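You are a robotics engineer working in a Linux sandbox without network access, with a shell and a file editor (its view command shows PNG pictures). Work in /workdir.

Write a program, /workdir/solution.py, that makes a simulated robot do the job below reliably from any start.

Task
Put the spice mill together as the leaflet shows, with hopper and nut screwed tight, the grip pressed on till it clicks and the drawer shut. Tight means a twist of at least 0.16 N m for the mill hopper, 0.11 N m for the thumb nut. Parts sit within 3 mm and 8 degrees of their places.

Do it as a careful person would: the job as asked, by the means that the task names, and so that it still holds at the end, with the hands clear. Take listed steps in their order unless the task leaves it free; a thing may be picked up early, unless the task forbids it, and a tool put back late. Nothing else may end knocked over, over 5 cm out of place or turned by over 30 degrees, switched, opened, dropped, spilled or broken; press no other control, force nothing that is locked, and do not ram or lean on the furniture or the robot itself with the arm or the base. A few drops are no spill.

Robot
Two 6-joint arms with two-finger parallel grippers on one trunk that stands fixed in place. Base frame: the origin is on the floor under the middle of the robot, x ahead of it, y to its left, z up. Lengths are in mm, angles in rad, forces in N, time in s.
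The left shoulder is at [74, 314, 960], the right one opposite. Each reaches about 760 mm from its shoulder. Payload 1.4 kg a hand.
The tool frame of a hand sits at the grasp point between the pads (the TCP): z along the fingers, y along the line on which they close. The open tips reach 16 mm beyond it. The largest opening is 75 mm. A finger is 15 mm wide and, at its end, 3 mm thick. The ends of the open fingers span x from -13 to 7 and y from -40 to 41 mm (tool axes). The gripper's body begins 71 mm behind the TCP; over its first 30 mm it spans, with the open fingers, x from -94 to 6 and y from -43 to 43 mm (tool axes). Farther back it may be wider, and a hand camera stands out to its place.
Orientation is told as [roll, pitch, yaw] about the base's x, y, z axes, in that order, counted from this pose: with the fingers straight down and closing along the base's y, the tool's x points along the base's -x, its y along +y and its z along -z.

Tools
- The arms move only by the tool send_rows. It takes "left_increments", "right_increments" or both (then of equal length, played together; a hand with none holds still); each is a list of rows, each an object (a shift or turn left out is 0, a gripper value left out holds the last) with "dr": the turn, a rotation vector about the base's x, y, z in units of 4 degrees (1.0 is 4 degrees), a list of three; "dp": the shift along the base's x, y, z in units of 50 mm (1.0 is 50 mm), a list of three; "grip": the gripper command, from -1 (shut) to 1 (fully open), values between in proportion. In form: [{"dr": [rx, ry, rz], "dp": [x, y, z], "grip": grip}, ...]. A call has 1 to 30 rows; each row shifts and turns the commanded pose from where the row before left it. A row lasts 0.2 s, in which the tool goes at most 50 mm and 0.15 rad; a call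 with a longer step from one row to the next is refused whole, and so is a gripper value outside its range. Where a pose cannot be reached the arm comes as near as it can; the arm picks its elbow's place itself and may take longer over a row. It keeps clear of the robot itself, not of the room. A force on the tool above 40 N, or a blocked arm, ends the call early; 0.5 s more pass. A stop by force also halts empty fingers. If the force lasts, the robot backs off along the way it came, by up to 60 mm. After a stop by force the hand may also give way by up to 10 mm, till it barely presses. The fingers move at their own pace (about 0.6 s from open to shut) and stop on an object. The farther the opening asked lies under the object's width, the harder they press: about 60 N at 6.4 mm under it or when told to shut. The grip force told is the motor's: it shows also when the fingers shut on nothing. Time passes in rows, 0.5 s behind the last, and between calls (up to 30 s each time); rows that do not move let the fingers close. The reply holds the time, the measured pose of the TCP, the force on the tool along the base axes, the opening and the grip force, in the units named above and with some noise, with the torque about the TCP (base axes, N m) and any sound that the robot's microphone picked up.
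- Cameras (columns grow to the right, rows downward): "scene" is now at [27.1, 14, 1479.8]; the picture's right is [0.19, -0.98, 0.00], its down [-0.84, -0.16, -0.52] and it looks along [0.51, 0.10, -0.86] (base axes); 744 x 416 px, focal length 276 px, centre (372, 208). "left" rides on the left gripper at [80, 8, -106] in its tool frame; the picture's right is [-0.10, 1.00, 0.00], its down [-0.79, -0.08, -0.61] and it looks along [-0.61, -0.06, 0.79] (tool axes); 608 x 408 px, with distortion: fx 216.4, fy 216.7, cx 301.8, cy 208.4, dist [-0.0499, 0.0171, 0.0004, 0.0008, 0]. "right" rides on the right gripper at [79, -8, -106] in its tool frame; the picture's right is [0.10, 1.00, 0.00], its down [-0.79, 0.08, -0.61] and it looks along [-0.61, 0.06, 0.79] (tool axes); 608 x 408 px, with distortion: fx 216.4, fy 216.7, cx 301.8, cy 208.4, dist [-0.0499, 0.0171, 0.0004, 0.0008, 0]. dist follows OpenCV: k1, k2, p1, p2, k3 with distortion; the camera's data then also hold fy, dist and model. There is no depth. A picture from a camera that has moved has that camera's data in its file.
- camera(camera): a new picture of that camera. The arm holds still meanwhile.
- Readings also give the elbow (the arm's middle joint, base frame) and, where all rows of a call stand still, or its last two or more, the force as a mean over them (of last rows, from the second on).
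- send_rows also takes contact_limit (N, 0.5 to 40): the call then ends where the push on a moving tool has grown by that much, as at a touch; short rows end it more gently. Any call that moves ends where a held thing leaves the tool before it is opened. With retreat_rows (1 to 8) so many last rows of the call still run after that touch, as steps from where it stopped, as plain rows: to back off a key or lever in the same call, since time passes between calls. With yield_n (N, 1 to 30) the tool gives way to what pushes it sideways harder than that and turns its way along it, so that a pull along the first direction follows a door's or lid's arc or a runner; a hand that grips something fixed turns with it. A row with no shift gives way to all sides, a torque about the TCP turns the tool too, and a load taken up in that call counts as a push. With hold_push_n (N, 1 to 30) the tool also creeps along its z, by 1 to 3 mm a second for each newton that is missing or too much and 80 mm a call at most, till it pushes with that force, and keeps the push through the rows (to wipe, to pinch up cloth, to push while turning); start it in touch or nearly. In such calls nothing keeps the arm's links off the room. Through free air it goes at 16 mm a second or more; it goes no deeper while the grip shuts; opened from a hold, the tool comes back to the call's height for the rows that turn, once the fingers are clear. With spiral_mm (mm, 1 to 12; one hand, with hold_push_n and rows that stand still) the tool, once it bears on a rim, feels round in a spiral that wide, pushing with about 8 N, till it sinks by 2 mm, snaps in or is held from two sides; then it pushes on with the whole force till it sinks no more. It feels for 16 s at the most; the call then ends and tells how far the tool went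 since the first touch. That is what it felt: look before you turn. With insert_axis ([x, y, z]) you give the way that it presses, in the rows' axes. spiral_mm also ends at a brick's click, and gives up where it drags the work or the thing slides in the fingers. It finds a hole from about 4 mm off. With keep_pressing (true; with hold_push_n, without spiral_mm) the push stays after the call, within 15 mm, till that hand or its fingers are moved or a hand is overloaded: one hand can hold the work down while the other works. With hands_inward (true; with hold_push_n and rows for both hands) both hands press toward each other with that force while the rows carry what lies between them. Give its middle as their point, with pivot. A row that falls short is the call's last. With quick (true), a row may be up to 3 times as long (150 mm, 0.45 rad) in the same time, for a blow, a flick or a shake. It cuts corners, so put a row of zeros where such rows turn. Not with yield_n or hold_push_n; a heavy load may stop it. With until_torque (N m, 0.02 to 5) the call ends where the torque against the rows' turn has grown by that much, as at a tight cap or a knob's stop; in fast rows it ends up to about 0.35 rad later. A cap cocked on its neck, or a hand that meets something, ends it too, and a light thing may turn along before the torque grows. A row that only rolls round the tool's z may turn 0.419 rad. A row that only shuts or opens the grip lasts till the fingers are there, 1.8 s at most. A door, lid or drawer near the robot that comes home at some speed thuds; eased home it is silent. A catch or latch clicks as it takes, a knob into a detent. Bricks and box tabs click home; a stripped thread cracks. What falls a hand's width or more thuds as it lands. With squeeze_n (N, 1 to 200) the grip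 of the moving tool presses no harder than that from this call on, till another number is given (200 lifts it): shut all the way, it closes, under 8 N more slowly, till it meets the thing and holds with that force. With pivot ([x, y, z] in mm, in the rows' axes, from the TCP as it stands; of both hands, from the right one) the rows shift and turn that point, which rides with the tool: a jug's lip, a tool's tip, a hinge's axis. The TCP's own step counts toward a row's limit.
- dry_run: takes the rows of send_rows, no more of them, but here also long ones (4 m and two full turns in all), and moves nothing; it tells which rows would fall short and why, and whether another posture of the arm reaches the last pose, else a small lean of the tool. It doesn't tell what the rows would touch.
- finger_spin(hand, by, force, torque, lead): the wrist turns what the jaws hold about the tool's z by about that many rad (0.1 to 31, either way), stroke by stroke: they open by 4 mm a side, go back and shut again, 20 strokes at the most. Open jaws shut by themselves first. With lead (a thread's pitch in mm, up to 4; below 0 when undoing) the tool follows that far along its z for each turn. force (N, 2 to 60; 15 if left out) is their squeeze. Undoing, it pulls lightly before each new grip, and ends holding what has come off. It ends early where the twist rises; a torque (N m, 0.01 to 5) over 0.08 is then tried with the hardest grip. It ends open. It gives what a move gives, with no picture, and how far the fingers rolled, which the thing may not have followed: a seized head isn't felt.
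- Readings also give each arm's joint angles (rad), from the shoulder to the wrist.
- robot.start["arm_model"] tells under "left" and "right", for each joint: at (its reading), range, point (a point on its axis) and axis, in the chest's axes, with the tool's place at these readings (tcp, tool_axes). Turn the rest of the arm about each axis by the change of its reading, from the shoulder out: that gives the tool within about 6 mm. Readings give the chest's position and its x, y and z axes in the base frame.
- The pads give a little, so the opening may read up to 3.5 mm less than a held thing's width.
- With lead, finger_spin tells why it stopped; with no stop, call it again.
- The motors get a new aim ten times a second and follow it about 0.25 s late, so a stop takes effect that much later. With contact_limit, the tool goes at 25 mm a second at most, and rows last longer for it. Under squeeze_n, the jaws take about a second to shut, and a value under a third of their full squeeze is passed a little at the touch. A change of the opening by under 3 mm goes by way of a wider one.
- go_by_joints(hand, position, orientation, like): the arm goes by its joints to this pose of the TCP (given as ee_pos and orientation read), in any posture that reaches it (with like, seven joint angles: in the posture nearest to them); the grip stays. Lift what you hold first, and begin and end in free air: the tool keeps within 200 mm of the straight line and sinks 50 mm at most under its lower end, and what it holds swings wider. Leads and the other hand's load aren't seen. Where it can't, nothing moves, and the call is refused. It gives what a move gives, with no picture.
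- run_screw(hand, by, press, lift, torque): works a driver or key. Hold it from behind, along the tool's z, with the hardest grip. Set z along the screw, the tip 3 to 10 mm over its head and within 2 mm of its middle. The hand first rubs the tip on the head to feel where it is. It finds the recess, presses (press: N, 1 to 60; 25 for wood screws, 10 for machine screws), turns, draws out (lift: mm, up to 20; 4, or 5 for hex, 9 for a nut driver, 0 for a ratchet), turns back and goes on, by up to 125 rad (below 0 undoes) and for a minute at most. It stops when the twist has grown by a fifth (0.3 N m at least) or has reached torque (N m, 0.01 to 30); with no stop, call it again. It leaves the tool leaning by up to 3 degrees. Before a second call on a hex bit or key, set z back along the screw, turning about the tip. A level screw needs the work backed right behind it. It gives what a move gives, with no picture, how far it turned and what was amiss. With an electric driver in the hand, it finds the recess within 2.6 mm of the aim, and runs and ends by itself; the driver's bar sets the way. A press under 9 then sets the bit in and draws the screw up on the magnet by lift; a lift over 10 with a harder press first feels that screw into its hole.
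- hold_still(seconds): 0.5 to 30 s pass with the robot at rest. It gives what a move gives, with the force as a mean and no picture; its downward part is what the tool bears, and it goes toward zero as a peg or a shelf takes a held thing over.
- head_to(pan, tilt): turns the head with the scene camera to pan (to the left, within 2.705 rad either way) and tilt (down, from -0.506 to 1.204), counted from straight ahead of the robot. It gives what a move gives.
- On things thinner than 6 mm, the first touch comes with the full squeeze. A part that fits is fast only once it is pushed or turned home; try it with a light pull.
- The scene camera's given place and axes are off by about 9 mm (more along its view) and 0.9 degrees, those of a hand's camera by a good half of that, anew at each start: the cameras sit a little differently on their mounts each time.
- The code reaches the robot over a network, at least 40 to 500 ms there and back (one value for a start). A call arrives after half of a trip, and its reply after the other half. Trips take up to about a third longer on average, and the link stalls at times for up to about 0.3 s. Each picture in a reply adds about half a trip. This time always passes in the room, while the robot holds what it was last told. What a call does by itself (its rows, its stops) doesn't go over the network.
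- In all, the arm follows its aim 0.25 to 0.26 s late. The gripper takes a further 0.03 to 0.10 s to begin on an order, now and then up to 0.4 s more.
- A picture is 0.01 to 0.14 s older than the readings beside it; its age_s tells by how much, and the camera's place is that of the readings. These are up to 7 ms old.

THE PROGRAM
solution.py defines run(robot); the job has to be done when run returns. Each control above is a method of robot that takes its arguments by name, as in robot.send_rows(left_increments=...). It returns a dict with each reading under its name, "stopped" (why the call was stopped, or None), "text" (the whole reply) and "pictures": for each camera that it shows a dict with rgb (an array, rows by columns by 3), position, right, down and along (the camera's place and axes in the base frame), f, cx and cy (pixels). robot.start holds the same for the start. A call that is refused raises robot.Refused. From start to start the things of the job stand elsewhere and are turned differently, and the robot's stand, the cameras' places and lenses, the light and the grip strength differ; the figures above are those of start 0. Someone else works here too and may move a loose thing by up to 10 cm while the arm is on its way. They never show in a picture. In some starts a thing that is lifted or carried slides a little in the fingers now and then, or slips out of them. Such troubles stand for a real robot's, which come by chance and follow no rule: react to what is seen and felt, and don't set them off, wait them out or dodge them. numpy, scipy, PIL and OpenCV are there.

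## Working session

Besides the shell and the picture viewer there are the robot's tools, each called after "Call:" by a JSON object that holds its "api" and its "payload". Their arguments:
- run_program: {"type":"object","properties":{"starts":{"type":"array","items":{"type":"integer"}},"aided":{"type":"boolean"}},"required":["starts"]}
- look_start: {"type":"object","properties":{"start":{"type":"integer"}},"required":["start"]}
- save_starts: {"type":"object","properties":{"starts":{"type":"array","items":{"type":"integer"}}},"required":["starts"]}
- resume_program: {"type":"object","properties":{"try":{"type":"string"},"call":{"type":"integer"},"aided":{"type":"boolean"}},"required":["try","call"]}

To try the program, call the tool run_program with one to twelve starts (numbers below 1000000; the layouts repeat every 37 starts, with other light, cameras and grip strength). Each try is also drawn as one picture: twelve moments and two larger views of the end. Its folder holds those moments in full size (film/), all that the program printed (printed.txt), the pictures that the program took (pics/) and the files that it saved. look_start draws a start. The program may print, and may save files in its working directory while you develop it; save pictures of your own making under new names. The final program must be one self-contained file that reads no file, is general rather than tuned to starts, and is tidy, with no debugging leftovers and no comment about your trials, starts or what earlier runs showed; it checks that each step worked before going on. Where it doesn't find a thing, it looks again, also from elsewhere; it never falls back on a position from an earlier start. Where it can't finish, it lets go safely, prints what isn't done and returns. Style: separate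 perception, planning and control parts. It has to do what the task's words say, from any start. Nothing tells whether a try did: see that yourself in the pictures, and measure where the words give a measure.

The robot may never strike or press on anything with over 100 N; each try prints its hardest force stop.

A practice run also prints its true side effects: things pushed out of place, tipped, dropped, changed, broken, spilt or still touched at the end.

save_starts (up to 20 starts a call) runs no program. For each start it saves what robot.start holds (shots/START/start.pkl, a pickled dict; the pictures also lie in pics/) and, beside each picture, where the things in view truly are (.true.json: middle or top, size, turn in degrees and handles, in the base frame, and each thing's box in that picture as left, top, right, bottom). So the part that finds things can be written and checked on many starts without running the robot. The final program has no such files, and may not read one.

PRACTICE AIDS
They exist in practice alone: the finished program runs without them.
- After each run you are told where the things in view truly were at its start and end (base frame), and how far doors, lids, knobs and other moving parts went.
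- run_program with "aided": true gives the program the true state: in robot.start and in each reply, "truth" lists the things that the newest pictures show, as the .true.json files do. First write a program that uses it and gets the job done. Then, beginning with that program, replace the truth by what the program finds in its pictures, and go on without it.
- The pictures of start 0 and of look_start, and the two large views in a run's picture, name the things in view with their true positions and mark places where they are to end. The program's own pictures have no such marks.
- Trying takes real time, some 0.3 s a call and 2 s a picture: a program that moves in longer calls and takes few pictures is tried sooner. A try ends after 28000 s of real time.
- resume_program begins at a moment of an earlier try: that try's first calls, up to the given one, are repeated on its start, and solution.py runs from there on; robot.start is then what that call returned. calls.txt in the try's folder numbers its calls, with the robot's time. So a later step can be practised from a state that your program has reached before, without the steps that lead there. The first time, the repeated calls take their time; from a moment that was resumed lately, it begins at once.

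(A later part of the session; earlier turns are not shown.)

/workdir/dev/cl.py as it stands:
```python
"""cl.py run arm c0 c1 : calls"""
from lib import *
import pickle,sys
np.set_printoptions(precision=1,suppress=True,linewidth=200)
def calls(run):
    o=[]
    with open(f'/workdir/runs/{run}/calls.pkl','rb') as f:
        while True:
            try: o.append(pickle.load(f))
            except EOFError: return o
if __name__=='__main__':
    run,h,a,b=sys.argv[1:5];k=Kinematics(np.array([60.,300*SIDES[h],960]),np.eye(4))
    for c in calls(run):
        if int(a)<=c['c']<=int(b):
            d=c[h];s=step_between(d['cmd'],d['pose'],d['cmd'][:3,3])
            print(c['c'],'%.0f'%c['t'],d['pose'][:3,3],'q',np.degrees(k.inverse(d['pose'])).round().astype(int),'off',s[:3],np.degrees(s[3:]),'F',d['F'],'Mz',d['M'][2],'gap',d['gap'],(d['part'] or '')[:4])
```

```bash
cd /workdir; cat src/p5_control.py
```

```text
# ======================================================================================
# Control
# ======================================================================================

SIDES = {"left": 1, "right": -1}
SHOULDER_PLACE = np.array([60, 300, 0])
SQUEEZE = 55


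class Setback(Exception):
    """A step went wrong, and can be tried again after a new look."""


class Impasse(Exception):
    """The job can't be carried on."""


class Arm:
    """Moves one arm to true poses, making up for the sag and friction of its joints."""
    FRICTION = np.radians([0.12, 0.27, 0.25, 0.22, 0.18, 0.2])
    MOST_SAG = np.radians([0.8, 1.5, 2.5, 1.6, 1.0, 1.0])
    MOST_LAG = 40.0
    STIFFNESS = np.array([80, 80, 80, 10, 10, 10])

    def __init__(self, body, name):
        self.body, self.name = body, name
        start = body.robot.start
        base = np.array(start["chest position"]) + SHOULDER_PLACE * [1, SIDES[name], 1]
        self.command = self.read_pose
        self.kin = Kinematics(base, inv(self.command) @ camera_frame(start["pictures"][name]))
        self.sag = self.bare_sag = self.trend = np.zeros(6)
        self.part = self.grasp = self.width = self.taken_at = None

    def reading(self, key):
        return self.body.readings[f"{self.name}_{key}"]

    @property
    def read_pose(self):
        return pose(self.reading("ee_pos"),
                    Rotation.from_euler("xyz", self.reading("orientation")).as_matrix() @ DOWN)

    @property
    def pose(self):
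        return self.kin.true_pose(self.read_pose)

    @property
    def q(self):
        return self.kin.inverse(self.pose)

    @property
    def aimed_q(self):
        return self.kin.inverse(self.kin.true_pose(self.command))

    @property
    def gap(self):
        return self.reading("finger_gap")

    @property
    def twist(self):
        """The torque about the vertical that resists a clockwise turn."""
        return self.reading("torque")[2]

    @property
    def held_pose(self):
        return self.pose @ inv(self.grasp)

    def balls(self):
        return self.kin.balls(self.q, self.gap)

    def cargo(self):
        return NO_LOAD if self.part is None else apply(inv(self.grasp), self.part.shape.skin(15))

    def send(self, rows, **options):
        """Plays rows; gives the reason if the robot stopped early, which resets both arms' commands."""
        for first in range(0, len(rows), 30):
            reply = self.body.robot.send_rows(**{f"{self.name}_increments": rows[first:first + 30]},
                                              **options)
            self.body.take(reply)
            if reply["stopped"]:
                for arm in self.body.arms.values():
                    arm.command = arm.read_pose
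                return reply["stopped"]
            if any("out of reach" in key for key in reply):
                wanted, self.command = self.command, self.kin.aim_for(self.kin.forward(self.q + self.sag))
                spy.log("FELL SHORT by %.1f" % norm((wanted - self.command)[:3, 3]))  #dev
                return "it fell short" if norm((wanted - self.command)[:3, 3]) > 10 else None
        return None

    def rows_through(self, postures, pace):
        """The rows that take the command through a run of postures, at most `pace` mm in each."""
        rows, targets = [], [self.kin.aim_for(self.kin.forward(q)) for q in postures]
        if not np.isfinite(targets).all():
            raise Setback("a pose is out of reach")
        for q, target in zip(postures, targets):
            turns, step = q - self.aimed_q, step_between(self.command, target, self.command[:3, 3])
            self.trend = np.clip(self.trend + turns / self.FRICTION / 1.4, -1, 1)
            count = int(np.nanmax([norm(step[:3]) / pace, norm(step[3:]) / 0.145, norm(turns * JOINT_LEVERS) / 65])) + 1
            rows += [{"dp": (step[:3] / 50 / count).tolist(),
                      "dr": (np.degrees(step[3:]) / 4 / count).tolist()}] * count
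            self.command = target
        return rows

    def follow(self, postures, pace=35, finish=(), most_lag=MOST_LAG, **options):
        """Commands a run of postures.  A stop that was not asked for is a setback."""
        stopped = self.send(self.rows_through(postures, pace) + list(finish), **options)
        if stopped and "the held thing left" in stopped and not (self.part and self.name + " hand" in stopped):
            reached = norm((np.array(postures) - self.q) * JOINT_LEVERS, axis=1).argmin()
            return self.follow(postures[reached:], pace, finish, most_lag, **options)
        if self.part and self.gap < self.width / 2:
            name, self.part, self.sag = self.part.name, None, self.bare_sag
            raise Setback(f"the {name} slipped out of the fingers")
        if stopped and not ("until_torque" in options and "torque" in stopped):
            raise Setback(f"the {self.name} arm stopped: {stopped}")
        if norm((self.read_pose - self.command)[:3, 3]) > most_lag:
            self.follow([self.q])
            raise Setback(f"the {self.name} arm is held up")
        return stopped

    def swing_to(self, goal):
        """Moves all joints evenly to a posture."""
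        start = self.aimed_q
        count = int(max(norm((goal - start) * JOINT_LEVERS) / 36, abs(goal - start).max() / 0.11)) + 1
        self.follow(np.linspace(start, goal, count + 1)[1:], 45)
        self.learn_sag()

    def learn_sag(self, gain=0.5):
        """Notes how far the joints trail their command; holds only while the tool is free."""
        trailing = self.aimed_q - self.q - self.FRICTION * self.trend
        self.sag = np.clip(self.sag + gain * (trailing - self.sag), -self.MOST_SAG, self.MOST_SAG)

    def glide(self, *frames, pace=14, **options):
        """Takes the tool through poses on straight lines, leading each joint by its friction."""
        postures, here, way = [], self.q, self.trend
        for goal in self.kin.inverse(np.array(frames)):
            moving = abs(goal - here) * JOINT_LEVERS > 0.35
            here, way = goal, np.where(moving, np.sign(goal - here), way)
            postures.append(goal + self.sag + self.FRICTION * way)
        return self.follow(postures, pace, **options)

    def settle(self, frame, within=1.0):
        """Brings the tool onto a pose in free air; its height counts for less."""
        for _ in range(3):
            self.glide(frame)
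            if norm((self.pose - frame)[:3, 3]) > 14:
                self.relax()
                raise Setback(f"something is in the {self.name} hand's way")
            self.learn_sag()
            if norm((self.pose - frame)[:3, 3] * [1, 1, 0.4]) < within:
                break

    def press(self, force):
        """Winds the soft joints up so that the tool pushes straight down on what it rests on."""
        levers = self.pose[2, 3] - self.kin.forward(self.q + 1e-3 * np.eye(6))[:, 2, 3]
        self.follow([self.q + self.sag + force * levers / self.STIFFNESS], 8, most_lag=np.inf)

    def relax(self, *finish):
        """Stops pushing on whatever the tool touches."""
        self.follow([self.q + self.sag], finish=finish)

    @staticmethod
    def grip_row(gap):
        return {"grip": float(np.clip(gap / 37.5 - 1, -1, 1))}

    def set_gap(self, gap):
        if abs(gap - self.gap) > 1.5:
            self.send([self.grip_row(gap)])

    def close_on(self, part, grasp, width):
        """Shuts the fingers on a part, and checks that they meet something of its width."""
        self.send([self.grip_row(0)], squeeze_n=SQUEEZE)
        if not width - 3.5 < self.gap < width + 2.5:
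            raise Setback(f"the fingers shut to {self.gap} mm on the {part.name}")
        self.part, self.grasp, self.width, self.bare_sag = part, grasp, width, self.sag

    def release(self, spare=7.0):
        """Stops pressing on the held part, and opens the fingers this far off it."""
        self.part, self.sag = None, self.bare_sag
        self.relax({}, self.grip_row(self.width + 2 * spare))


class Screwing:
    """Turns the part in a hand clockwise about an upright line, stroke by stroke.  The hand's
    angle counts from the pose `start`, and keeps between `low` and `high`.  `aside` is how far
    the part has been felt to lie toward one finger when the hand is a quarter turn round."""
    FAST, SLOW, PRESS, CLEARANCE, FEEL = 0.14, 0.05, 4.0, 1.5, 0.12

    def __init__(self, arm, start, centre, low, high, progress):
        self.arm, self.part, self.thread, self.progress = arm, arm.part, arm.part.thread, progress
        self.start, self.centre, self.low, self.high = start, centre, low, high
        self.angle, self.aside, self.before, self.on_ramp = 0.0, 0.0, progress[arm.part], False
        arm.sag = arm.bare_sag

    @property
    def turned(self):
        return self.progress[self.part]

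    def poses(self, angles, press, turning=True):
        turned = self.turned + turning * (self.angle - angles)
        sunk = (np.minimum(turned, self.thread.angle) - min(self.before, self.thread.angle)) / self.thread.angle
        frames = revolved(self.start, angles, self.centre) @ pose(self.aside * np.sin(angles)[:, None] * Y)
        return shifted(frames, -(sunk * self.thread.length + press)[:, None] * Z)

    def advance(self, angles, press, **options):
        stopped = self.arm.glide(*self.poses(np.array(angles), press), pace=40, **options)
        angle = angles[-1]
        if stopped:
            angle = rotvec(self.arm.pose @ inv(self.start))[2]
        self.progress[self.part] += self.angle - angle
        self.angle = angle
        return stopped

    def stroke(self):
        """Turns as far as the hand can, and feels its way where the twist rises; True once tight."""
        while self.angle > self.low + 0.02:
            if self.on_ramp:
                if self.tighten():
                    return True
                continue
            fast = self.thread.angle - 1.5 - self.turned
            end, pace = (max(self.low, self.angle - fast), self.FAST) if fast > 0.2 else (self.low, self.SLOW)
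            angles = np.linspace(self.angle, end, int((self.angle - end) / pace) + 2)[1:]
            self.on_ramp = bool(self.advance(angles, self.PRESS, until_torque=self.FEEL))
            spy.log("  stroke %.2f h %.1f M %.2f %s" % (self.turned / 2 / np.pi, (self.arm.pose - self.start)[2, 3], self.arm.twist, "STOP" * self.on_ramp), 1 if self.on_ramp else 2)  #dev
        return False

    def tighten(self):
        """Goes on in small steps for as long as the part resists; True once it is tight."""
        twists = []
        while self.on_ramp and self.angle > self.low + 0.02:
            self.advance([self.angle - self.thread.step], 2.0)
            twists.append(self.arm.twist)
            spy.log("  tighten %.2f lag %.1f" % (self.arm.twist, np.degrees(rotvec(self.arm.pose @ inv(revolved(self.start, self.angle, self.centre)))[2])), 2)  #dev
            if twists[-1] > self.thread.twist and (twists[-1] > 1.4 * self.thread.twist or self.holds_twist()):
                spy.log("TIGHT %.2f turns %s" % (self.turned / 2 / np.pi, twists))  #dev
                return True
            self.on_ramp = len(twists) < 3 or np.mean(twists[-3:]) > 0.075
        spy.log("  felt %s" % twists)  #dev
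        return False

    def holds_twist(self):
        """A single reading is noisy, so a high one is checked by more of them."""
        twists = []
        for _ in range(2):
            self.arm.send([{}])
            twists.append(self.arm.twist)
        spy.log("  holds %s" % twists, 2)  #dev
        return np.mean(twists) > self.thread.twist - 0.02

    def take_back(self):
        """Lets go, goes back to the start of a stroke, and takes hold again."""
        arm = self.arm
        arm.release(6.5)
        angles = np.linspace(self.angle, self.high, int((self.high - self.angle) / self.FAST) + 2)[1:]
        frames = self.poses(angles, -self.CLEARANCE, turning=False)
        arm.glide(*frames, pace=40)
        arm.learn_sag(0.3)
        if norm((arm.pose - frames[-1])[:2, 3]) > 4.5:
            arm.glide(frames[-1])
        for _ in range(2):
            too_low = (frames[-1] - arm.pose)[2, 3]
            if abs(too_low) > 2.5:
                arm.glide(shifted(arm.pose, too_low * Z))
                arm.learn_sag(0.3)
        self.angle = self.high
        before = (inv(frames[-1]) @ arm.pose)[1, 3]  #dev
        arm.close_on(self.part, arm.grasp, arm.width)
        felt = (inv(frames[-1]) @ arm.pose)[1, 3]
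        self.aside = np.clip(self.aside + 0.6 * felt * np.sin(self.high), -6, 6)
        spy.log("  regrip %.1f > %.1f aside %.1f dz %.1f" % (before, felt, self.aside, (arm.pose - frames[-1])[2, 3]), 2)  #dev

    def run(self):
        """Tells whether the part got tight within a few turns more than its thread has.  Unless
        that is felt just where the thread ends, it has to be felt again with a new hold."""
        felt = 0
        while self.turned < max(self.before, self.thread.angle) + 6 * np.pi:
            if self.stroke():
                felt, late = felt + 1, self.turned - self.thread.angle
                if felt > 2 * (late < -0.6) + (late > 0.6):
                    return True
            self.take_back()
        return False


class Body:
    """The robot: its arms, its cameras and its latest readings."""

    def __init__(self, robot):
        self.robot, self.readings, self.clicked = robot, robot.start, False
        self.arms = {name: Arm(self, name) for name in SIDES}
        self.calibration, self.whites = None, {}

    def take(self, reply):
        self.readings = reply
        self.clicked |= "snap" in str(reply.get("heard"))
        spy.reply(self, reply)  #dev

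    def other(self, arm):
        return next(other for other in self.arms.values() if other is not arm)

    def turn_head(self, pan, tilt):
        self.take(self.robot.head_to(pan=pan, tilt=tilt))

    def look(self, camera):
        """A new picture, placed by the calibration and with the robot's own parts marked."""
        reply = self.robot.camera(camera=camera)
        spy.picture(self, camera, reply)  #dev
        view = View(reply["pictures"][camera])
        return self.place(view, camera) if self.calibration else view

    def place(self, view, camera):
        view.frame, view.balls = self.calibration.camera(camera, view.given), np.zeros((0, 4))
        for name, arm in self.arms.items():
            if name == camera:
                view.own_hand = [(hand_shape(round(arm.gap)), inv(arm.kin.mount))]
            else:
                centres, radii = arm.balls()
                margin = np.clip(0.15 * norm(centres - arm.pose[:3, 3], axis=1), 6, 15)
                view.balls = np.vstack([view.balls, np.c_[apply(inv(view.frame), centres), radii + margin]])
        view.balance(self.calibration.places["board"], self.whites.get(camera))
        self.whites[camera] = view.white
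        spy.view(self, camera, view)  #dev
        return view
```

```bash
cd /workdir; grep -n -i -B8 -A6 "stopped\|SETBACK" runs/041_start387/log.txt | cut -c1-220 | head -120; grep -n "collar" src/p2_models.py
```

```text
26-3  101s c44 #16   still cover 0.74
27-3  101s c44 #16   still crank 0.38
28-3  101s c44 #16   still collar 0.77
29-3  101s c44 #16   still thumb nut 0.66
30-3  101s c44 #16   still grip 0.86
31-3  101s c44 #16   still ring burr 0.78
32-1  101s c44 #16 MOVE collar left ASIDE hold (0, 0, 8) pitch 30>30 gap 47 cost 3.6 to [349. 330. 752.]
33-1  139s c47 #17 close collar 0.80 (0.79) at [265. 138. 758.] tilt 0 |true err [-1.3 -4.8  0.9] tilt 0
34:1  144s c50 #17 STOP stopped in row 3 (left hand): the force on the tool passed its limit at 40 N (the readings are from after the stop); the commanded pose is now the measured one heard None
35:1  144s c50 #17 SETBACK the left arm stopped: stopped in row 3 (left hand): the force on the tool passed its limit at 40 N (the readings are from after the stop); the commanded pose is now the measured one
36-2  152s c54 #18 board in scene 0.86 [ 0.8 -0.   0. ] 0.0
37-2  152s c54 #18 mill in scene 0.81 [-0.5 -0.1 -0.2] -0.2
38-3  152s c54 #18   still drawer 0.88
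39-3  152s c54 #18   still hopper 0.75
40-3  152s c54 #18   still cover 0.74
41-3  152s c54 #18   still crank 0.40
--
133-3  368s c190 #39   still cover 0.74
134-3  368s c190 #39   still crank 0.40
135-3  368s c190 #39   still thumb nut 0.67
136-3  368s c190 #39   still collar 0.73
137-3  368s c190 #39   still grip 0.88
138-1  368s c190 #39 MOVE hopper left mount hold (0, 0, 38) pitch 30>30 gap 75 cost 1.5 to [447. 212. 829.]
139-1  374s c193 #40 close hopper 0.78 (0.72) at [393. 528. 780.] tilt 0 |true err [2.5 3.3 2.8] tilt 0
140-1  379s c196 #40 picked gap 57.0 miss [-0.6  0.  -0.5]
141:1  381s c197 #40 STOP stopped in row 4 (left hand): the held thing left the tool; the commanded pose is now the measured one heard None
142:1  381s c197 #40 SETBACK the hopper slipped out of the fingers
143-2  386s c201 #41 board in scene 0.85 [ 0.9 -0.   0. ] 0.0
144-2  386s c201 #41 mill in scene 0.78 [ 1.2  0.3 -2.1] -0.1
145-3  386s c201 #41   still cover 0.75
146-3  386s c201 #41   still crank 0.39
147-3  386s c201 #41   still thumb nut 0.66
148-3  386s c201 #41   still collar 0.74
--
197-2  546s c281 #50 board in scene 0.86 [ 1.  -0.1  0. ] 0.0
198-2  546s c281 #50 mill in scene 0.79 [ 2.   0.5 -2. ] -0.4
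199-3  546s c281 #50   still crank 0.39
200-3  546s c281 #50   still thumb nut 0.67
201-3  546s c281 #50   still collar 0.73
202-3  546s c281 #50   still grip 0.86
203-1  546s c281 #50 MOVE collar left mount hold (0, 0, 8) pitch 30>30 gap 47 cost 0.2 to [447. 212. 895.]
204-1  553s c284 #51 close collar 0.78 (0.78) at [351. 328. 757.] tilt 0 |true err [4.1 1.  0.2] tilt 0
205:1  558s c287 #51 STOP stopped in row 3 (left hand): the force on the tool passed its limit at 40 N (the readings are from after the stop); the commanded pose is now the measured one heard None
206:1  558s c287 #51 SETBACK the left arm stopped: stopped in row 3 (left hand): the force on the tool passed its limit at 40 N (the readings are from after the stop); the commanded pose is now the measured one
207-2  565s c291 #52 board in scene 0.86 [ 1. -0.  0.] 0.0
208-2  565s c291 #52 mill in scene 0.79 [ 1.   0.1 -0.1] -0.5
209-3  565s c291 #52   still crank 0.38
210-3  565s c291 #52   still thumb nut 0.69
211-3  565s c291 #52   still collar 0.73
212-3  565s c291 #52   still grip 0.87
--
255-1  716s c372 #64 crank seen 0.52 (0.60) turn 5.5 pin [ 69.6   6.7 150.6] |true 5
256-2  722s c374 #65 board in scene 0.86 [ 1.  -0.2  0. ] 0.1
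257-2  722s c374 #65 mill in scene 0.79 [ 1.1  0.  -0. ] -0.3
258-3  722s c374 #65   still thumb nut 0.67
259-3  722s c374 #65   still grip 0.87
260-1  722s c374 #65 MOVE thumb nut left mount hold (0, 0, 10) pitch 30>30 gap 41 cost 1.8 to [447. 212. 922.]
261-1  732s c378 #66 close thumb nut 0.71 (0.66) at [ 465. -154.  756.] tilt 0 |true err [ -1.  -10.5   6.5] tilt 180
262-1  738s c382 #66 picked gap 22.8 miss [-1.   0.3 -0.7]
263:1  742s c384 #66 STOP stopped in row 8 (left hand): the held thing left the tool; the commanded pose is now the measured one heard None
264:1  742s c384 #66 SETBACK the thumb nut slipped out of the fingers
265-2  751s c388 #67 board in scene 0.87 [1.  0.1 0. ] 0.1
266-2  751s c388 #67 mill in scene 0.78 [ 1.1  0.1 -0. ] -0.3
267-3  751s c388 #67   still grip 0.86
268-1  760s c392 #69 find thumb nut 0.77 (0.81) at [489. -93. 761.] tilt 179 |true err [-1.4 -4.7 -0.7] tilt 180
269-1  760s c392 #69 MOVE thumb nut left ASIDE hold (0, 0, 10) pitch 45>-135 gap 41 cost 10.7 to [311. 485. 766.]
270-1  776s c397 #70 close thumb nut 0.76 (0.78) at [489. -97. 765.] tilt 178 |true err [-1.6 -8.6  3.1] tilt 180
--
338-2 1153s c519 #77   tighten 0.15 lag 1.3
339-2 1154s c520 #77   tighten 0.10 lag 1.5
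340-1 1154s c520 #77   felt [0.08, 0.11, 0.12, 0.19, 0.12, 0.11, 0.16, 0.18, 0.01, 0.09, 0.14, 0.08, 0.2, 0.3, 0.22, 0.15, 0.1]
341-2 1165s c525 #77   regrip 1.4 > 1.0 aside -1.1 dz 0.5
342-2 1166s c526 #77   tighten 0.12 lag 1.1
343-2 1167s c527 #77   tighten 0.20 lag 1.1
344-2 1168s c528 #77   tighten 0.33 lag 1.2
345-1 1168s c528 #77 TIGHT 6.51 turns [0.12, 0.2, 0.33]
346:1 1170s c529 #77 STOP stopped in row 3 (right hand): the held thing left the tool; the commanded pose is now the measured one heard None
347-2 1175s c533 #77   regrip -1.2 > 0.6 aside -0.8 dz 1.3
348-2 1176s c534 #77   tighten 0.11 lag 0.6
349-2 1177s c535 #77   tighten 0.09 lag 0.4
350-2 1178s c536 #77   tighten 0.12 lag 1.2
351-2 1179s c537 #77   tighten 0.49 lag 1.0
352-1 1179s c537 #77 TIGHT 6.56 turns [0.11, 0.09, 0.12, 0.49]
117:collar = Part("collar", COLLAR, pose(143.3 * Z), 38, (Hold((0, 0, 8), 29.4, 11),), (SIDE,), leeway=7)
128:PARTS = (drawer, ring, spindle, hopper, cover, collar, crank, nut, grip)
```

```bash
cd /workdir; sed -n 95,252p src/p2_models.py
```

```text
    is_round: bool = True
    thread: Thread = None
    leeway: float = 2.8
    clear: float = 0.55


ALONG, ACROSS = (0.0, np.pi), (np.pi / 2, -np.pi / 2)
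SIDE, HEAD = np.pi / 2, np.pi
drawer = Part("drawer", DRAWER, pose([0, -52, 12.3]), 80,
              (Hold((0, 10, 26), 56.4, 6, ACROSS), Hold((0, 28, 26), 56.4, 6, ACROSS, 0.3),
               Hold((0, 48, 26), 56.4, 6, ACROSS, 0.4), Hold((0, 72, 26), 56.4, 6, ACROSS, 1.0),
               Hold((0, -2, 38), 12, 11, ALONG, 2.0), Hold((0, 86, 30), 4, 8, ALONG, 2.5)),
              (-SIDE, HEAD), False)
ring = Part("ring burr", RING, pose(76.3 * Z), 12,
            (Hold((0, 0, 20), 42, 11), Hold((0, 0, 12), 42, 10, cost=0.8)), (SIDE, HEAD), leeway=6.5)
spindle = Part("spindle", SPINDLE, pose(68.3 * Z), 32,
               (Hold((0, 0, 70), 10.2, 4), Hold((0, 0, 50), 10.2, 10, cost=0.8)), (1.68,),
               leeway=4.5, clear=0.48)
hopper = Part("hopper", HOPPER, pose(77 * Z), 104, (Hold((0, 0, 38), 58, 4),), (SIDE, HEAD),
              thread=Thread(5, 2.5, 0.36, 0.028))
cover = Part("cover", COVER, pose(122.5 * Z), 59,
             (Hold((0, 0, 18), 21.3, 11), Hold((0, 0, 6.5), 58, 11, cost=2.0)), (2.5,))
collar = Part("collar", COLLAR, pose(143.3 * Z), 38, (Hold((0, 0, 8), 29.4, 11),), (SIDE,), leeway=7)
crank = Part("crank", CRANK, pose(156.3 * Z), 25,
             (Hold((24, 0, 8), 11.2, 11, ALONG), Hold((42, 0, 8), 11.2, 11, ALONG, 0.4),
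              Hold((0, 0, 9), 20.4, 11, tuple(np.radians([-157.5, -22.5, 22.5, 157.5])), 0.6),
              Hold((CRANK_REACH, 0, 20), 7.8, 11, ACROSS, 2.2), Hold(CRANK_ARM, 8.5, 11, ALONG, 0.3, SIDE)),
             (-SIDE, SIDE), False, leeway=4, clear=0.51)
nut = Part("thumb nut", NUT, pose(170 * Z), 12, (Hold((0, 0, 10), 23.2, 11),), (SIDE, HEAD),
           thread=Thread(6.35, 1.0, 0.23, 0.07))
grip = Part("grip", GRIP, pose([CRANK_REACH, 0, 164]), 20, (Hold((0, 0, 29), 28, 7),), (1.36, HEAD))
KNOB = tuple(Hold((0, -24 - 5 * abs(skew), 22.6), 18, 11, tuple(np.add(ACROSS, skew)), 2 * abs(skew))
             for skew in (0, -0.3, 0.3))
PARTS = (drawer, ring, spindle, hopper, cover, collar, crank, nut, grip)

# A finger's outline at five heights: z, x of its front, x of its back, inner face, thickness.
FINGER = [(16, 5.7, -4.3, 0, 3), (6, 5.7, -13.5, -0.2, 4.55), (-16, 7.9, -32.3, 0.8, 7.4),
          (-44, 6.3, -58.2, 2.7, 21.1), (-60, 6, -94, 2.7, 24)]
# Balls (x, y, z, radius) that cover one finger, from its inner face, and the rest of the hand.
FINGER_BALLS = np.array([
    (-2.5, 1.5, 14, 2), (4, 1.5, 14, 2), (-11, 2, 6, 2.5), (-4, 2, 6, 2.5), (3.5, 2, 6, 2.5),
    (-20, 3, -5, 3), (-8, 3, -5, 3), (4, 3, -5, 3), (-29, 4, -16, 4), (-12, 4, -16, 4),
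    (4, 4, -16, 4), (-41, 6, -30, 5), (-20, 7, -30, 6), (0, 8, -30, 7), (-54, 7, -44, 6),
    (-28, 10, -44, 9), (-4, 12, -44, 11), (-86, 6, -60, 10), (-60, 10, -60, 12),
    (-32, 12, -60, 14), (-8, 14, -60, 14)])
HAND_BALLS = np.array(
    [(x, y, -92, 23) for x in (-72, -44, -16) for y in (-22, 22)]
    + [(-44, 0, -125, 42), (-44, 0, -166, 42), (25, 0, -125, 18), (55, 0, -128, 18)]
    + [(x, y, z, 16) for x, z in ((79, -121), (94, -109)) for y in (-15, 15)])


@functools.cache
def fingers(gap, levels=4, spare=0):
    """Both fingers in the tool frame, optionally grown by a spare margin."""
    solids = []
    for side in (-1, 1):
        outlines = [[(x, side * (gap / 2 + y), z + spare)
                     for x, y in ((front + spare, inner - spare), (back - spare, inner - spare),
                                  (front + spare, thick + spare), (back - spare, 3 + spare))]
                    for z, front, back, inner, thick in FINGER[:levels]]
        solids += [Hull(a + b, BLACK) for a, b in zip(outlines, outlines[1:])]
    return Shape(*solids)


@functools.cache
def hand_shape(gap):
    """All that the hand may hide from its own camera."""
    return Shape(*fingers(gap, 5, 0.7).solids, box((-96, 8), (-55, 55), (-170, -58), BLACK))


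def hand_balls(gap):
    finger = FINGER_BALLS + [0, gap / 2, 0, 0]
    return np.vstack([finger, finger * [1, -1, 1, 1], HAND_BALLS])


DOWN = np.diag([-1.0, 1, -1])
SHOULDER, UPPER_ARM, FOREARM, WRIST_LINK = 20.0, 264.0, np.array([245.0, 0, 60]), 74.0
WRIST_TO_TCP = np.array([44, 0, 166.27])
JOINT_LOW = np.array([-2.5, -1.536, 0.5, -1.536, -1.536, -2.059])
JOINT_HIGH = np.array([2.5, 2.059, 3.054, 1.536, 1.536, 2.059])
JOINT_LEVERS = np.array([450, 450, 350, 240, 170, 100])


def tool(position, yaw=0.0, pitch=0.0, roll=0.0):
    """Tool poses; with pitch the fingers lean from straight down toward the heading yaw."""
    return pose(position, about(2, yaw) @ about(1, -np.asarray(pitch)) @ about(0, roll) @ DOWN)


class Kinematics:
    """One arm as it is read, and the errors by which it truly lies elsewhere."""

    # Spread of the errors: six joint offsets, the shoulder's sag, and a shift of the whole arm.
    SPREAD = np.array([0.012, 0.012, 0.015, 0.04, 0.035, 0.045, 0.007, 8, 8, 8])

    def __init__(self, given_base, given_mount):
        self.given_base, self.given_mount = given_base, given_mount
        self.mount, self.errors = given_mount, np.zeros(len(self.SPREAD))

    @property
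    def base(self):
        return self.given_base + self.errors[7:]

    def chain(self, q):
        """Tool poses and the places of elbow and wrist motor, for stacks of joint angles."""
        pan, shoulder, elbow, bend, tilt, roll = np.moveaxis(q, -1, 0)
        plane = about(2, pan)
        at_elbow = self.base + plane @ X * SHOULDER + plane @ about(1, shoulder) @ Z * UPPER_ARM
        at_motor = at_elbow + plane @ about(1, shoulder + elbow - np.pi / 2) @ FOREARM
        link = plane @ about(1, shoulder + elbow + bend - np.pi)
        rotation = link @ about(0, tilt) @ about(2, roll) @ DOWN
        position = at_motor - link @ Z * WRIST_LINK + rotation @ WRIST_TO_TCP
        return pose(position, rotation), at_elbow, at_motor

    def forward(self, q):
        return self.chain(q)[0]

    def inverse(self, frames):
        """Joint angles for stacks of tool poses; NaN where the arm is too short."""
        rotation = frames[..., :3, :3]
        wrist = frames[..., :3, 3] - rotation @ WRIST_TO_TCP - self.base
        pan = np.arctan2(wrist[..., 1], wrist[..., 0])
        rest = about(2, -pan) @ rotation @ DOWN
        lean = np.arctan2(rest[..., 0, 2], rest[..., 2, 2])
        tilt = -np.arcsin(np.clip(rest[..., 1, 2], -1, 1))
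        roll = np.arctan2(rest[..., 1, 0], rest[..., 1, 1])
        out = np.hypot(wrist[..., 0], wrist[..., 1]) + WRIST_LINK * np.sin(lean) - SHOULDER
        up = wrist[..., 2] + WRIST_LINK * np.cos(lean)
        fore = norm(FOREARM)
        with np.errstate(invalid="ignore"):
            fold = np.arccos((out ** 2 + up ** 2 - UPPER_ARM ** 2 - fore ** 2) / (2 * UPPER_ARM * fore))
        shoulder = np.arctan2(out, up) - np.arctan2(fore * np.sin(fold), UPPER_ARM + fore * np.cos(fold))
        elbow = fold + np.arctan2(FOREARM[2], FOREARM[0])
        return np.stack([pan, shoulder, elbow, lean + np.pi - shoulder - elbow, tilt, roll], -1)

    def deviation(self, q):
        return self.errors[:6] + self.errors[6] * np.sin(q[..., 1:2]) * np.eye(6)[1]

    def true_pose(self, read):
        q = self.inverse(shifted(read, self.errors[7:]))
        return self.forward(q + self.deviation(q))

    def aim_for(self, true):
        """The pose to command so that the tool truly comes to this one."""
        q = self.inverse(true)
        return shifted(self.forward(q - self.deviation(q)), -self.errors[7:])

    def slack(self, q):
        """How far true joint angles are from the nearest limit; negative beyond it."""
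        read = q - self.deviation(q)
        slack = np.minimum(np.minimum(read - JOINT_LOW, JOINT_HIGH - read).min(-1), q[..., 2] - 0.45)
        return np.nan_to_num(slack, nan=-1.0)

    def balls(self, q, gap):
        """Centres and radii of the balls that cover hand and forearm."""
        frames, elbow, motor = self.chain(q)
        hand = hand_balls(gap)
        arm = np.stack([elbow + share * (motor - elbow) for share in (0, 0.3, 0.55, 0.8, 1)], -2)
        return np.concatenate([apply(frames, hand[:, :3]), arm], -2), np.r_[hand[:, 3], [48] * 5]
```

```bash
cd /workdir/dev; python3 cl.py 041_start387 left 47 51; python3 cl.py 041_start387 left 284 294; grep -h "picked" ../runs/04[01]_*/log.txt | awk '{print $NF}' | tr -d ']' | sort -n | uniq -c | tail -20
```

```text
48 142 [253.5 143.6 814.1] q [-32  -5 154   6 -20 -36] off [-1.4  1.9 -0.3] [0.  0.2 0.1] F [0.3, -0.3, -0.4] Mz 0.0 gap 46.9 
49 143 [255.  136.9 788.8] q [-33   2 155  -4 -19 -35] off [-0.2  0.2  1.2] [-0.4 -0.3  0.1] F [-0.5, -0.2, 1.5] Mz 0.0 gap 46.9 
50 144 [255.6 136.9 773.1] q [-33   7 156  -9 -19 -35] off [-0.9 -0.4  4.6] [-0.3 -0.2  0. ] F [0.3, 1.5, 2.0] Mz 0.02 gap 46.9 
51 146 [256.2 136.6 773.6] q [-33   7 156  -9 -19 -35] off [ 0.6 -0.3  0.5] [ 0.  -0.1 -0. ] F [-0.3, 0.6, -0.5] Mz 0.0 gap 63.0 
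285 556 [339.7 325.3 814.3] q [  4   0 150  -1   4   9] off [-0.6  0.9 -0.3] [-0.   0.4  0.4] F [1.2, -0.2, -0.4] Mz -0.02 gap 47.2 
286 557 [342.3 320.9 788.7] q [  3   6 152 -10   5  10] off [ 1.  -0.4  1.5] [-0.2 -0.1  0.6] F [-0.5, -0.3, 0.9] Mz 0.02 gap 47.2 
287 558 [342.1 321.1 772.5] q [  3  11 153 -15   5   9] off [ 1.1 -2.3  4.5] [-0.3 -0.1  0.7] F [-0.5, -0.1, 0.5] Mz 0.01 gap 47.2 
288 560 [342.1 321.1 772.6] q [  3  11 153 -15   5  10] off [0.  0.  0.1] [-0.1 -0.   0.1] F [0.2, -0.3, -0.8] Mz 0.01 gap 63.3 
289 561 [342.8 322.3 830.8] q [  3  -3 148   4   5   9] off [-1.7 -0.1 -3.3] [0.1 0.3 0.1] F [-0.4, 0.5, -1.2] Mz -0.06 gap 63.3 
290 565 [ 218.9  500.1 1007.5] q [ 45   1  97  80   0 -45] off [ 0.2 -0.1  1.6] [0.3 0.1 0.2] F [-0.9, -1.9, -1.6] Mz 0.05 gap 63.3 
292 568 [ 219.1  501.  1007.8] q [ 45   1  97  80  -1 -45] off [0.4 0.8 1.9] [ 0.5 -0.2  0.2] F [-0.3, -0.4, -0.8] Mz 0.02 gap 50.4 
293 572 [341.  322.  814.9] q [  4   0 150   0   3   7] off [-1.6 -0.4  0.3] [-0.1  0.6 -0.3] F [1.5, 1.1, -1.3] Mz -0.04 gap 50.4 
     14 0.5
     13 0.6
     11 0.7
     12 0.8
     10 0.9
      8 1.1
      6 1.2
      5 1.3
      6 1.4
      6 1.5
      4 1.6
      6 1.7
      2 1.8
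      1 1.9
      4 2.1
      1 2.2
      1 2.3
      1 2.4
      1 2.8
      2 3.1
```

```bash
cd /workdir; grep -l "passed its limit" runs/0[23][0-9]_*/log.txt runs/04*/log.txt | tr '\n' ' '; echo; grep -h -B3 "STOP.*passed its limit" runs/03[0-9]_*/log.txt runs/04*/log.txt | cut -c1-150 | head -60; sed -n 1,140p src/p4_planning.py
```

```text
runs/028_start105/log.txt runs/028_start85/log.txt runs/029_start144/log.txt runs/033_start155/log.txt runs/041_start387/log.txt 
3  679s c324 #57   still grip 0.84
1  679s c324 #57 MOVE thumb nut right ASIDE hold (0, 0, 10) pitch 30>30 gap 41 cost 5.7 to [ 343. -208.  752.]
1  684s c326 #58 close thumb nut 0.82 (0.83) at [ 342. -299.  751.] tilt 0 |true err [-4.   0.6  1. ] tilt 0
1  689s c329 #58 STOP stopped in row 2 (right hand): the force on the tool passed its limit at 40 N (the readings are from after the stop); the comman
--
3  101s c44 #16   still ring burr 0.78
1  101s c44 #16 MOVE collar left ASIDE hold (0, 0, 8) pitch 30>30 gap 47 cost 3.6 to [349. 330. 752.]
1  139s c47 #17 close collar 0.80 (0.79) at [265. 138. 758.] tilt 0 |true err [-1.3 -4.8  0.9] tilt 0
1  144s c50 #17 STOP stopped in row 3 (left hand): the force on the tool passed its limit at 40 N (the readings are from after the stop); the commande
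--
3  546s c281 #50   still grip 0.86
1  546s c281 #50 MOVE collar left mount hold (0, 0, 8) pitch 30>30 gap 47 cost 0.2 to [447. 212. 895.]
1  553s c284 #51 close collar 0.78 (0.78) at [351. 328. 757.] tilt 0 |true err [4.1 1.  0.2] tilt 0
1  558s c287 #51 STOP stopped in row 3 (left hand): the force on the tool passed its limit at 40 N (the readings are from after the stop); the command


# ======================================================================================
# Planning
# ======================================================================================

HOVER = 45.0
TURN_STEP = np.pi / 12
TURNS = np.arange(-12, 12) * TURN_STEP
EASY_PITCH = 0.55
REGRASP_COST = 3.0
NO_LOAD = np.zeros((0, 3))
CHANCE = np.random.default_rng(0)
# The robot's own stand: its plate, its mast, and the feet of the two arms.
STAND = Shape(box((-300, 176), (-480, 480), (0, 861), UNKNOWN),
              box((-300, 50), (-60, 60), (843, 1600), UNKNOWN),
              *(box((-20, 130), (y - 65, y + 65), (843, 1010), UNKNOWN) for y in (-300, 300)))
DRAWER_LANE = Shape(box((-60, 60), (-200, -52), (-20, 80), UNKNOWN))
# The drawer goes in with one corner first.  The middle of its rear end against the opening:
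# how far in, how far aside and how far up it is, and the drawer's turn.
DRAWER_WAY = np.array([(-14, 4, -1, 0.17), (-1, 4, -1, 0.17), (1, -6, -1, 0.17), (4, -5, -1, 0.08),
                       (6, -4, -1, 0), (12, -2, -1, 0), (24, 0, 0, 0), (36, 0, 0, 0), (50, 0, 0, 0)])


class World:
    """Where the things are: loose parts as fits, mounted ones as poses in the case's frame.
    `screwed` holds the angle by which each threaded part has been turned on."""

    def __init__(self):
        self.board = self.case = None
        self.loose, self.mounted, self.screwed = {}, {}, {}
        self.crank_turn, self.leaflets = 0.0, LEAFLET_PLACES[[0, -2]]

    def things(self, *without, case=None):
        """Shapes and poses of all things but these; `case` moves the mill elsewhere."""
        case = self.case if case is None else case
        by_board = [(LEAFLET, place) for place in self.leaflets] + [(BLOCK, BLOCK_ON_BOARD)]
        fixed = [] if self.board is None else [(shape, self.board @ place) for shape, place in by_board]
        fixed += [] if case is None or CASE in without else [(CASE, case)]
        placed = {part: fit.frame for part, fit in self.loose.items()}
        placed.update({part: case @ seat for part, seat in self.mounted.items()})
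        return fixed + [(part.shape, frame) for part, frame in placed.items() if part not in without]

    def knows(self, part):
        return part in self.loose or part in self.mounted

    def mill(self):
        """The case with the parts that are fast in it as one shape, and what it is made of."""
        parts = [part for part in (drawer, ring, hopper, cover, collar)
                 if part in self.mounted and norm(self.mounted[part][:3, 3] - part.seat[:3, 3]) < 1]
        return Shape(*CASE.solids, *(solid.placed(self.mounted[part]) for part in parts
                                     for solid in part.shape.solids)), [CASE] + parts

    def seat(self, part):
        return spun(self.crank_turn) @ part.seat if part in (crank, grip) else part.seat

    def droop(self, part):
        """How a part leans on its seat: the crank hangs down until the nut is tight."""
        return pose(rotation=about(1, CRANK_DROOP * (part is crank and nut not in self.mounted)))

    def on_thread(self, part):
        """The pose in the case's frame to which a part has been screwed down."""
        left = max(0.0, 1 - self.screwed[part] / part.thread.angle)
        return shifted(part.seat, left * part.thread.length * Z)

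    def in_lane(self, shape, frames):
        points = apply(inv(self.case) @ frames, shape.skin(15))
        return (DRAWER_LANE.distance(points.reshape(-1, 3), 1) < 0).reshape(points.shape[:-1]).any(-1)


class Space:
    """The room that an arm has among the things and the balls that cover the other arm.
    `whim` adds chance to the costs, so that a plan that has failed is not made again."""
    MARGIN = 22.0
    # The robot itself keeps the hand off its stand, and needs less room there than the balls take.
    STAND_RELIEF = 13.0

    def __init__(self, kin, board, things, other_arm, whim=0.0):
        self.kin, self.board, self.things, self.other_arm, self.whim = kin, board, things, other_arm, whim

    def clearances(self, q, gap, load=NO_LOAD):
        """For a stack of postures: how far arm and load are from the floor under them, and from all
        else, which includes the board's edge.  Balls far from the fingertips count as larger, as
        their place is less sure."""
        centres, radii = self.kin.balls(q, gap)
        tips = self.kin.forward(q)
        radii = radii + 0.035 * np.clip(norm(centres[0] - tips[0, :3, 3], axis=1) - 40, 0, 200)
        centres = np.concatenate([apply(tips, load), centres], 1)
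        radii = np.r_[np.zeros(len(load)), radii]
        points, sizes = centres.reshape(-1, 3), np.tile(radii, len(q))

        def from_thing(shape, frame):
            gaps = shape.distance(apply(inv(frame), points), sizes + self.MARGIN) - sizes
            return gaps.reshape(len(q), -1)

        from_stand = from_thing(STAND, np.eye(4))[:, :-5]
        from_stand[:, -len(HAND_BALLS):] += self.STAND_RELIEF
        free = from_stand.min(1)
        for thing in self.things:
            free = np.minimum(free, from_thing(*thing).min(1))
        others, other_radii = self.other_arm
        near = norm(tips[:, None, :3, 3] - others, axis=2).min(1) < 380
        if near.any():
            gaps = cdist(centres[near].reshape(-1, 3), others) - other_radii - 8
            free[near] = np.minimum(free[near], (gaps.min(1).reshape(-1, len(radii)) - radii).min(1))
        floor = (centres[..., 2] - radii - TABLE_TOP).min(1)
        if self.board is not None:
            from_board = from_thing(SLAB, self.board)
            beside = (abs(apply(inv(self.board), centres)[..., :2]) > SLAB.high[:2]).any(-1)
            floor = np.minimum(floor, from_board.min(1))
            free = np.minimum(free, np.where(beside, from_board, np.inf).min(1))
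        return floor, np.minimum(free, self.MARGIN)

    def costs(self, frames, gap):
        """How awkward each tool pose is; infinite where it can't be taken."""
        q = self.kin.inverse(frames.reshape(-1, 4, 4))
        slack, costs = self.kin.slack(q), np.full(len(q), np.inf)
        reached = np.flatnonzero(slack > 0.04)
        for batch in np.array_split(reached, len(reached) // 400 + 1) if len(reached) else ():
            floor, free = self.clearances(q[batch], gap)
            awkward = 3 * np.exp(-abs(free) / 3) + 2 * np.exp(-slack[batch] / 0.1) + 0.1 * q[batch, 5] ** 2
            costs[batch] = np.where((floor > -0.5) & (free > 1), awkward, np.inf)
        costs += self.whim * (CHANCE.random() + CHANCE.random(len(costs)) / 2)
        return costs.reshape(frames.shape[:-2])

    def route(self, start, goal, gap, load=NO_LOAD):
        """Postures that lead to the goal by straight moves of the joints, or None."""
        ends = np.array([start, goal])
        at_ends = np.minimum(*self.clearances(ends, gap, load)) - 1.5
        shares = np.linspace(0, 1, 31)[1:, None]

        def legs(a, b):
            """Length of each leg and how much too close it comes to anything."""
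            q = (a[:, None] + shares * (b - a)[:, None]).reshape(-1, 6)
            free, away = np.minimum(*self.clearances(q, gap, load)), norm(q[:, None] - ends, axis=2)
            wanted, least = (np.minimum((at_ends + growth * away).min(1), most)
                             for growth, most in ((40, self.MARGIN - 1), (5, 9)))
            lack = np.where(free < least, np.inf, np.maximum(wanted - free, 0))
            return norm((a - b) * JOINT_LEVERS, axis=-1) + 50 * lack.reshape(-1, len(shares)).max(1)
```

```bash
cd /workdir/dev; python3 cl.py 041_start387 left 293 300; python3 cl.py 041_start387 left 55 66; sed -n 1,94p ../src/p2_models.py; grep -n "c28[4-9]\|c29[0-9]" ../runs/041_start387/log.txt | grep -v "^[0-9]*:3" | cut -c1-200
```

```text
293 572 [341.  322.  814.9] q [  4   0 150   0   3   7] off [-1.6 -0.4  0.3] [-0.1  0.6 -0.3] F [1.5, 1.1, -1.3] Mz -0.04 gap 50.4 
295 574 [340.3 322.  814.1] q [  4   0 150  -1   3   7] off [-2.3 -0.4 -0.5] [ 0.   0.5 -0. ] F [0.4, 0.3, 0.0] Mz 0.02 gap 47.2 
296 576 [340.5 322.1 788.6] q [  4   6 153 -10   3   7] off [-0.3 -1.2  1.1] [ 0.  -0.  -0.3] F [0.3, 0.9, 1.6] Mz 0.0 gap 47.2 
297 577 [341.9 322.3 772. ] q [  4  11 153 -16   3   7] off [ 0.4 -0.7  3.7] [ 0.1 -0.2 -0.2] F [-3.9, -0.6, 7.9] Mz 0.03 gap 47.2 
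298 578 [342.  322.4 772. ] q [  4  11 153 -16   3   7] off [-3.5 -0.7  2.9] [ 0.   0.5 -0.2] F [-3.7, 0.4, 7.5] Mz 0.05 gap 47.2 
299 579 [346.3 323.1 773. ] q [  4  11 153 -17   3   7] off [0.8 0.  3.9] [ 0.2 -0.4 -0.1] F [-1.8, -0.2, 6.5] Mz -0.02 gap 27.6 
300 580 [347.7 322.8 815.7] q [  4   0 149  -2   4   7] off [-2.1 -1.1 -3.2] [-0.   0.5 -0.1] F [1.3, -0.2, -1.5] Mz -0.01 gap 27.6 coll
55 155 [ 219.5  500.  1002.9] q [ 45   1  98  79  -1 -45] off [ 0.8 -0.2 -3. ] [-0.1 -0.3  0. ] F [0.2, -1.0, 0.2] Mz -0.02 gap 50.0 
56 160 [258.2 137.8 813.5] q [-32  -3 152   6 -19 -37] off [ 1.2  1.7 -1.4] [0.3 0.  0.2] F [1.5, 0.3, -0.5] Mz -0.03 gap 50.0 
58 163 [258.1 138.5 814.5] q [-32  -3 152   6 -20 -37] off [ 1.1  2.4 -0.4] [0.3 0.1 0.1] F [0.5, -0.5, -0.9] Mz -0.01 gap 46.9 
59 164 [257.  135.8 790.9] q [-33   3 154  -2 -20 -36] off [1.8 0.5 1. ] [ 0.2 -0.2  0.1] F [-0.7, 0.1, 0.2] Mz -0.01 gap 46.9 
60 165 [256.3 136.5 772.6] q [-33   8 156  -9 -20 -36] off [ 0.6 -0.1  2.6] [ 0.2 -0.1 -0. ] F [-1.3, 4.5, 13.8] Mz -0.18 gap 46.9 
61 166 [256.8 136.9 772.7] q [-33   8 156  -9 -20 -36] off [0.8 0.3 3.6] [0.3 0.1 0.2] F [-2.0, 3.0, 8.9] Mz -0.09 gap 46.9 
62 167 [256.  135.5 772.4] q [-33   8 156  -9 -20 -36] off [ 0.  -1.1  3.3] [-0.1  0.2  0.2] F [-1.2, 1.6, 7.2] Mz -0.02 gap 27.6 
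63 169 [258.1 135.9 816.6] q [-32  -3 151   7 -20 -36] off [-0.4  2.4 -2.3] [0.4 0.5 0.2] F [-0.7, -1.2, -1.6] Mz 0.02 gap 27.6 coll
64 171 [331.1 224.5 823. ] q [ -9  -3 151  -1 -13 -11] off [-2.2 -0.2 -1.2] [ 0.   0.2 -0.5] F [-3.1, -1.3, 0.9] Mz 0.0 gap 27.6 coll
65 174 [339.7 322.3 804.5] q [  3   2 151  -4   5   9] off [-0.3 -1.9 -2.1] [ 0.1  0.3 -0.5] F [0.1, 0.4, 1.6] Mz -0.05 gap 27.6 coll


# ======================================================================================
# Models of the things and of the robot
# ======================================================================================

TABLE_TOP, BOARD_TOP = 740.0, 752.0
UNKNOWN, CREAM, SLATE, BLACK, REDWOOD, BEECH, BRASS, RED, IRON, STEEL = range(10)

BOARD = Shape(box((-170, 170), (-320, 320), (-0.1, 0), CREAM))
SLAB = Shape(box((-170, 170), (-320, 320), (-40, 0), CREAM))
# Lowest and highest x and y of the part of the table that things can lie on, from the board.
TABLE = np.array([[-210.0, -475.0], [280.0, 560.0]])
BLOCK = Shape(box((-22.2, 22.2), (-22.2, 22.2), (0, 14), BEECH))
BLOCK_ON_BOARD, BLOCK_FLOOR = pose([90, 160, 0]), 6.0
# The leaflet's card, which leans back from its origin; the room that is kept free around it; and the
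# range of places, from the board, in which it stands.
CARD = Shape(Hull([[x + 0.58 * z, y, z] for x in (0, 0.5) for y in (-213, 213) for z in (0, 262)], CREAM))
LEAFLET = Shape(Hull([[x + 0.45 * z, y, z] for x in (-13, 185) for y in (-221, 221) for z in (0, 292)], UNKNOWN))
LEAFLET_PLACES = pose([[x, y, TABLE_TOP - BOARD_TOP] for y in range(-80, 41, 20) for x in (210, 230)])

# The case stands on its origin, under the mill's axis; the drawer goes in along its y.
CASE_TOP = Shape(box((-58, 58), (-58, 58), (66.5, 76.2), REDWOOD))
CASE = Shape(box((-69.6, 69.6), (-74.6, 64.6), (0.8, 12.1), BLACK),
             box((-52, -29.4), (-52, 52), (12.1, 66.5), REDWOOD),
             box((29.4, 52), (-52, 52), (12.1, 66.5), REDWOOD),
             box((-29.4, 29.4), (-52, 52), (52, 66.5), REDWOOD),
             box((-29.4, 29.4), (39, 52), (12.1, 52), REDWOOD),
             *CASE_TOP.solids,
             Lathe([(3.4, 76.2), (24.75, 76.2), (24.75, 88), (21.75, 88), (21.75, 76.5),
                    (3.4, 76.5)], BLACK))
DRAWER = Shape(box((-28.2, -24.2), (0, 88), (0, 38.5), BEECH),
               box((24.2, 28.2), (0, 88), (0, 38.5), BEECH),
               box((-24.2, 24.2), (0, 4), (0, 38.5), BEECH),
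               box((-24.2, 24.2), (84, 88), (0, 38.5), BEECH),
               box((-24.2, 24.2), (4, 84), (0, 4), BEECH),
               box((-29, 29), (-8, 0), (0, 44), REDWOOD),
               Lathe([(0, 0), (4, 0), (4, 8), (9, 11), (9, 17), (6, 21), (0, 21)], BRASS,
                     pose([0, -8, 22.6], about(0, np.pi / 2))))
RING = Shape(Lathe([(14.2, 0), (21, 0), (21, 24), (17.4, 24)], IRON))
SPINDLE = Shape(Lathe([(0, 0), (3, 0), (3, 8), (14, 8), (14, 11.8), (7.1, 27.7), (5.08, 27.7),
                       (5.08, 88.3), (3.7, 88.3), (3.7, 102), (2.9, 102), (2.9, 113), (0, 113)],
                      STEEL))
HOPPER = Shape(Lathe([(25, 0), (29, 0), (29, 50), (26, 50), (26, 31), (18, 25), (18, 11.5),
                      (25, 11.5)], BRASS))
COVER = Shape(Lathe([(5.5, 0), (25, 0), (25, 4), (29, 4), (29, 7.7), (10.65, 10.2), (10.65, 21),
                     (5.5, 21)], BLACK))
COLLAR = Shape(Lathe([(5.45, 0), (14.7, 0), (14.7, 10.8), (5.45, 10.8)], RED))
CRANK_REACH, CRANK_DROOP, CRANK_ARM = 70.0, 0.09, (35, 0, 5)
CRANK = Shape(Lathe([(4, 0), (11, 0), (11, 14), (4, 14)], BLACK),
              box((9, 62), (-5.6, 5.6), (0.8, 9.3), BLACK),
              Lathe([(0, 0.3), (10, 0.3), (10, 10.2), (0, 10.2)], BLACK, pose(CRANK_REACH * X)),
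              Lathe([(0, 10.2), (3.9, 10.2), (3.9, 27.5), (0, 27.5)], STEEL, pose(CRANK_REACH * X)))
NUT = Shape(Lathe([(3.5, 0), (12, 0), (12, 13.3), (9.2, 18.5), (0, 21.3), (0, 10), (3.5, 10)], BRASS))
GRIP = Shape(Lathe([(4, 0), (8.9, 0), (8.9, 20), (14, 24), (14, 34), (8.3, 39), (0, 39), (0, 18),
                    (4, 18)], BEECH))


@dataclass(eq=False)
class Hold:
    """A way to pinch a part: the point between the pads, and how far beyond the TCP it lies.  With
    `roll` it is for a part that lies on its side."""
    point: tuple
    width: float
    depth: float
    spins: tuple = (0.0,)
    cost: float = 0.0
    roll: float = 0.0


@dataclass(eq=False)
class Thread:
    """A right-hand thread, the twist (N m) that it is tightened to, and in what steps (rad)."""
    length: float
    lead: float
    twist: float
    step: float

    @property
    def angle(self):
        return 2 * np.pi * self.length / self.lead


@dataclass(eq=False)
class Part:
    """A loose part.  `seat` is its place in the case's frame, and from `entry` above that on it
    is guided; let go of within `leeway` of it, it drops into place.  `rolls` are the turns about
    its x in which it can also lie.  `clear` is the score from which a find of it is believed."""
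    name: str
    shape: Shape
    seat: np.ndarray
    entry: float
    holds: tuple
    rolls: tuple
204:1  553s c284 #51 close collar 0.78 (0.78) at [351. 328. 757.] tilt 0 |true err [4.1 1.  0.2] tilt 0
205:1  558s c287 #51 STOP stopped in row 3 (left hand): the force on the tool passed its limit at 40 N (the readings are from after the stop); the commanded pose is now the measured one heard None
206:1  558s c287 #51 SETBACK the left arm stopped: stopped in row 3 (left hand): the force on the tool passed its limit at 40 N (the readings are from after the stop); the commanded pose is now the me
207:2  565s c291 #52 board in scene 0.86 [ 1. -0.  0.] 0.0
208:2  565s c291 #52 mill in scene 0.79 [ 1.   0.1 -0.1] -0.5
213:1  565s c291 #52 MOVE collar left mount hold (0, 0, 8) pitch 30>30 gap 47 cost 0.2 to [447. 212. 895.]
214:1  572s c294 #53 close collar 0.78 (0.78) at [351. 328. 757.] tilt 0 |true err [3.9 0.8 0.3] tilt 0
215:1  579s c299 #53 picked gap 27.6 miss [-0.2  0.2  2.1]
```

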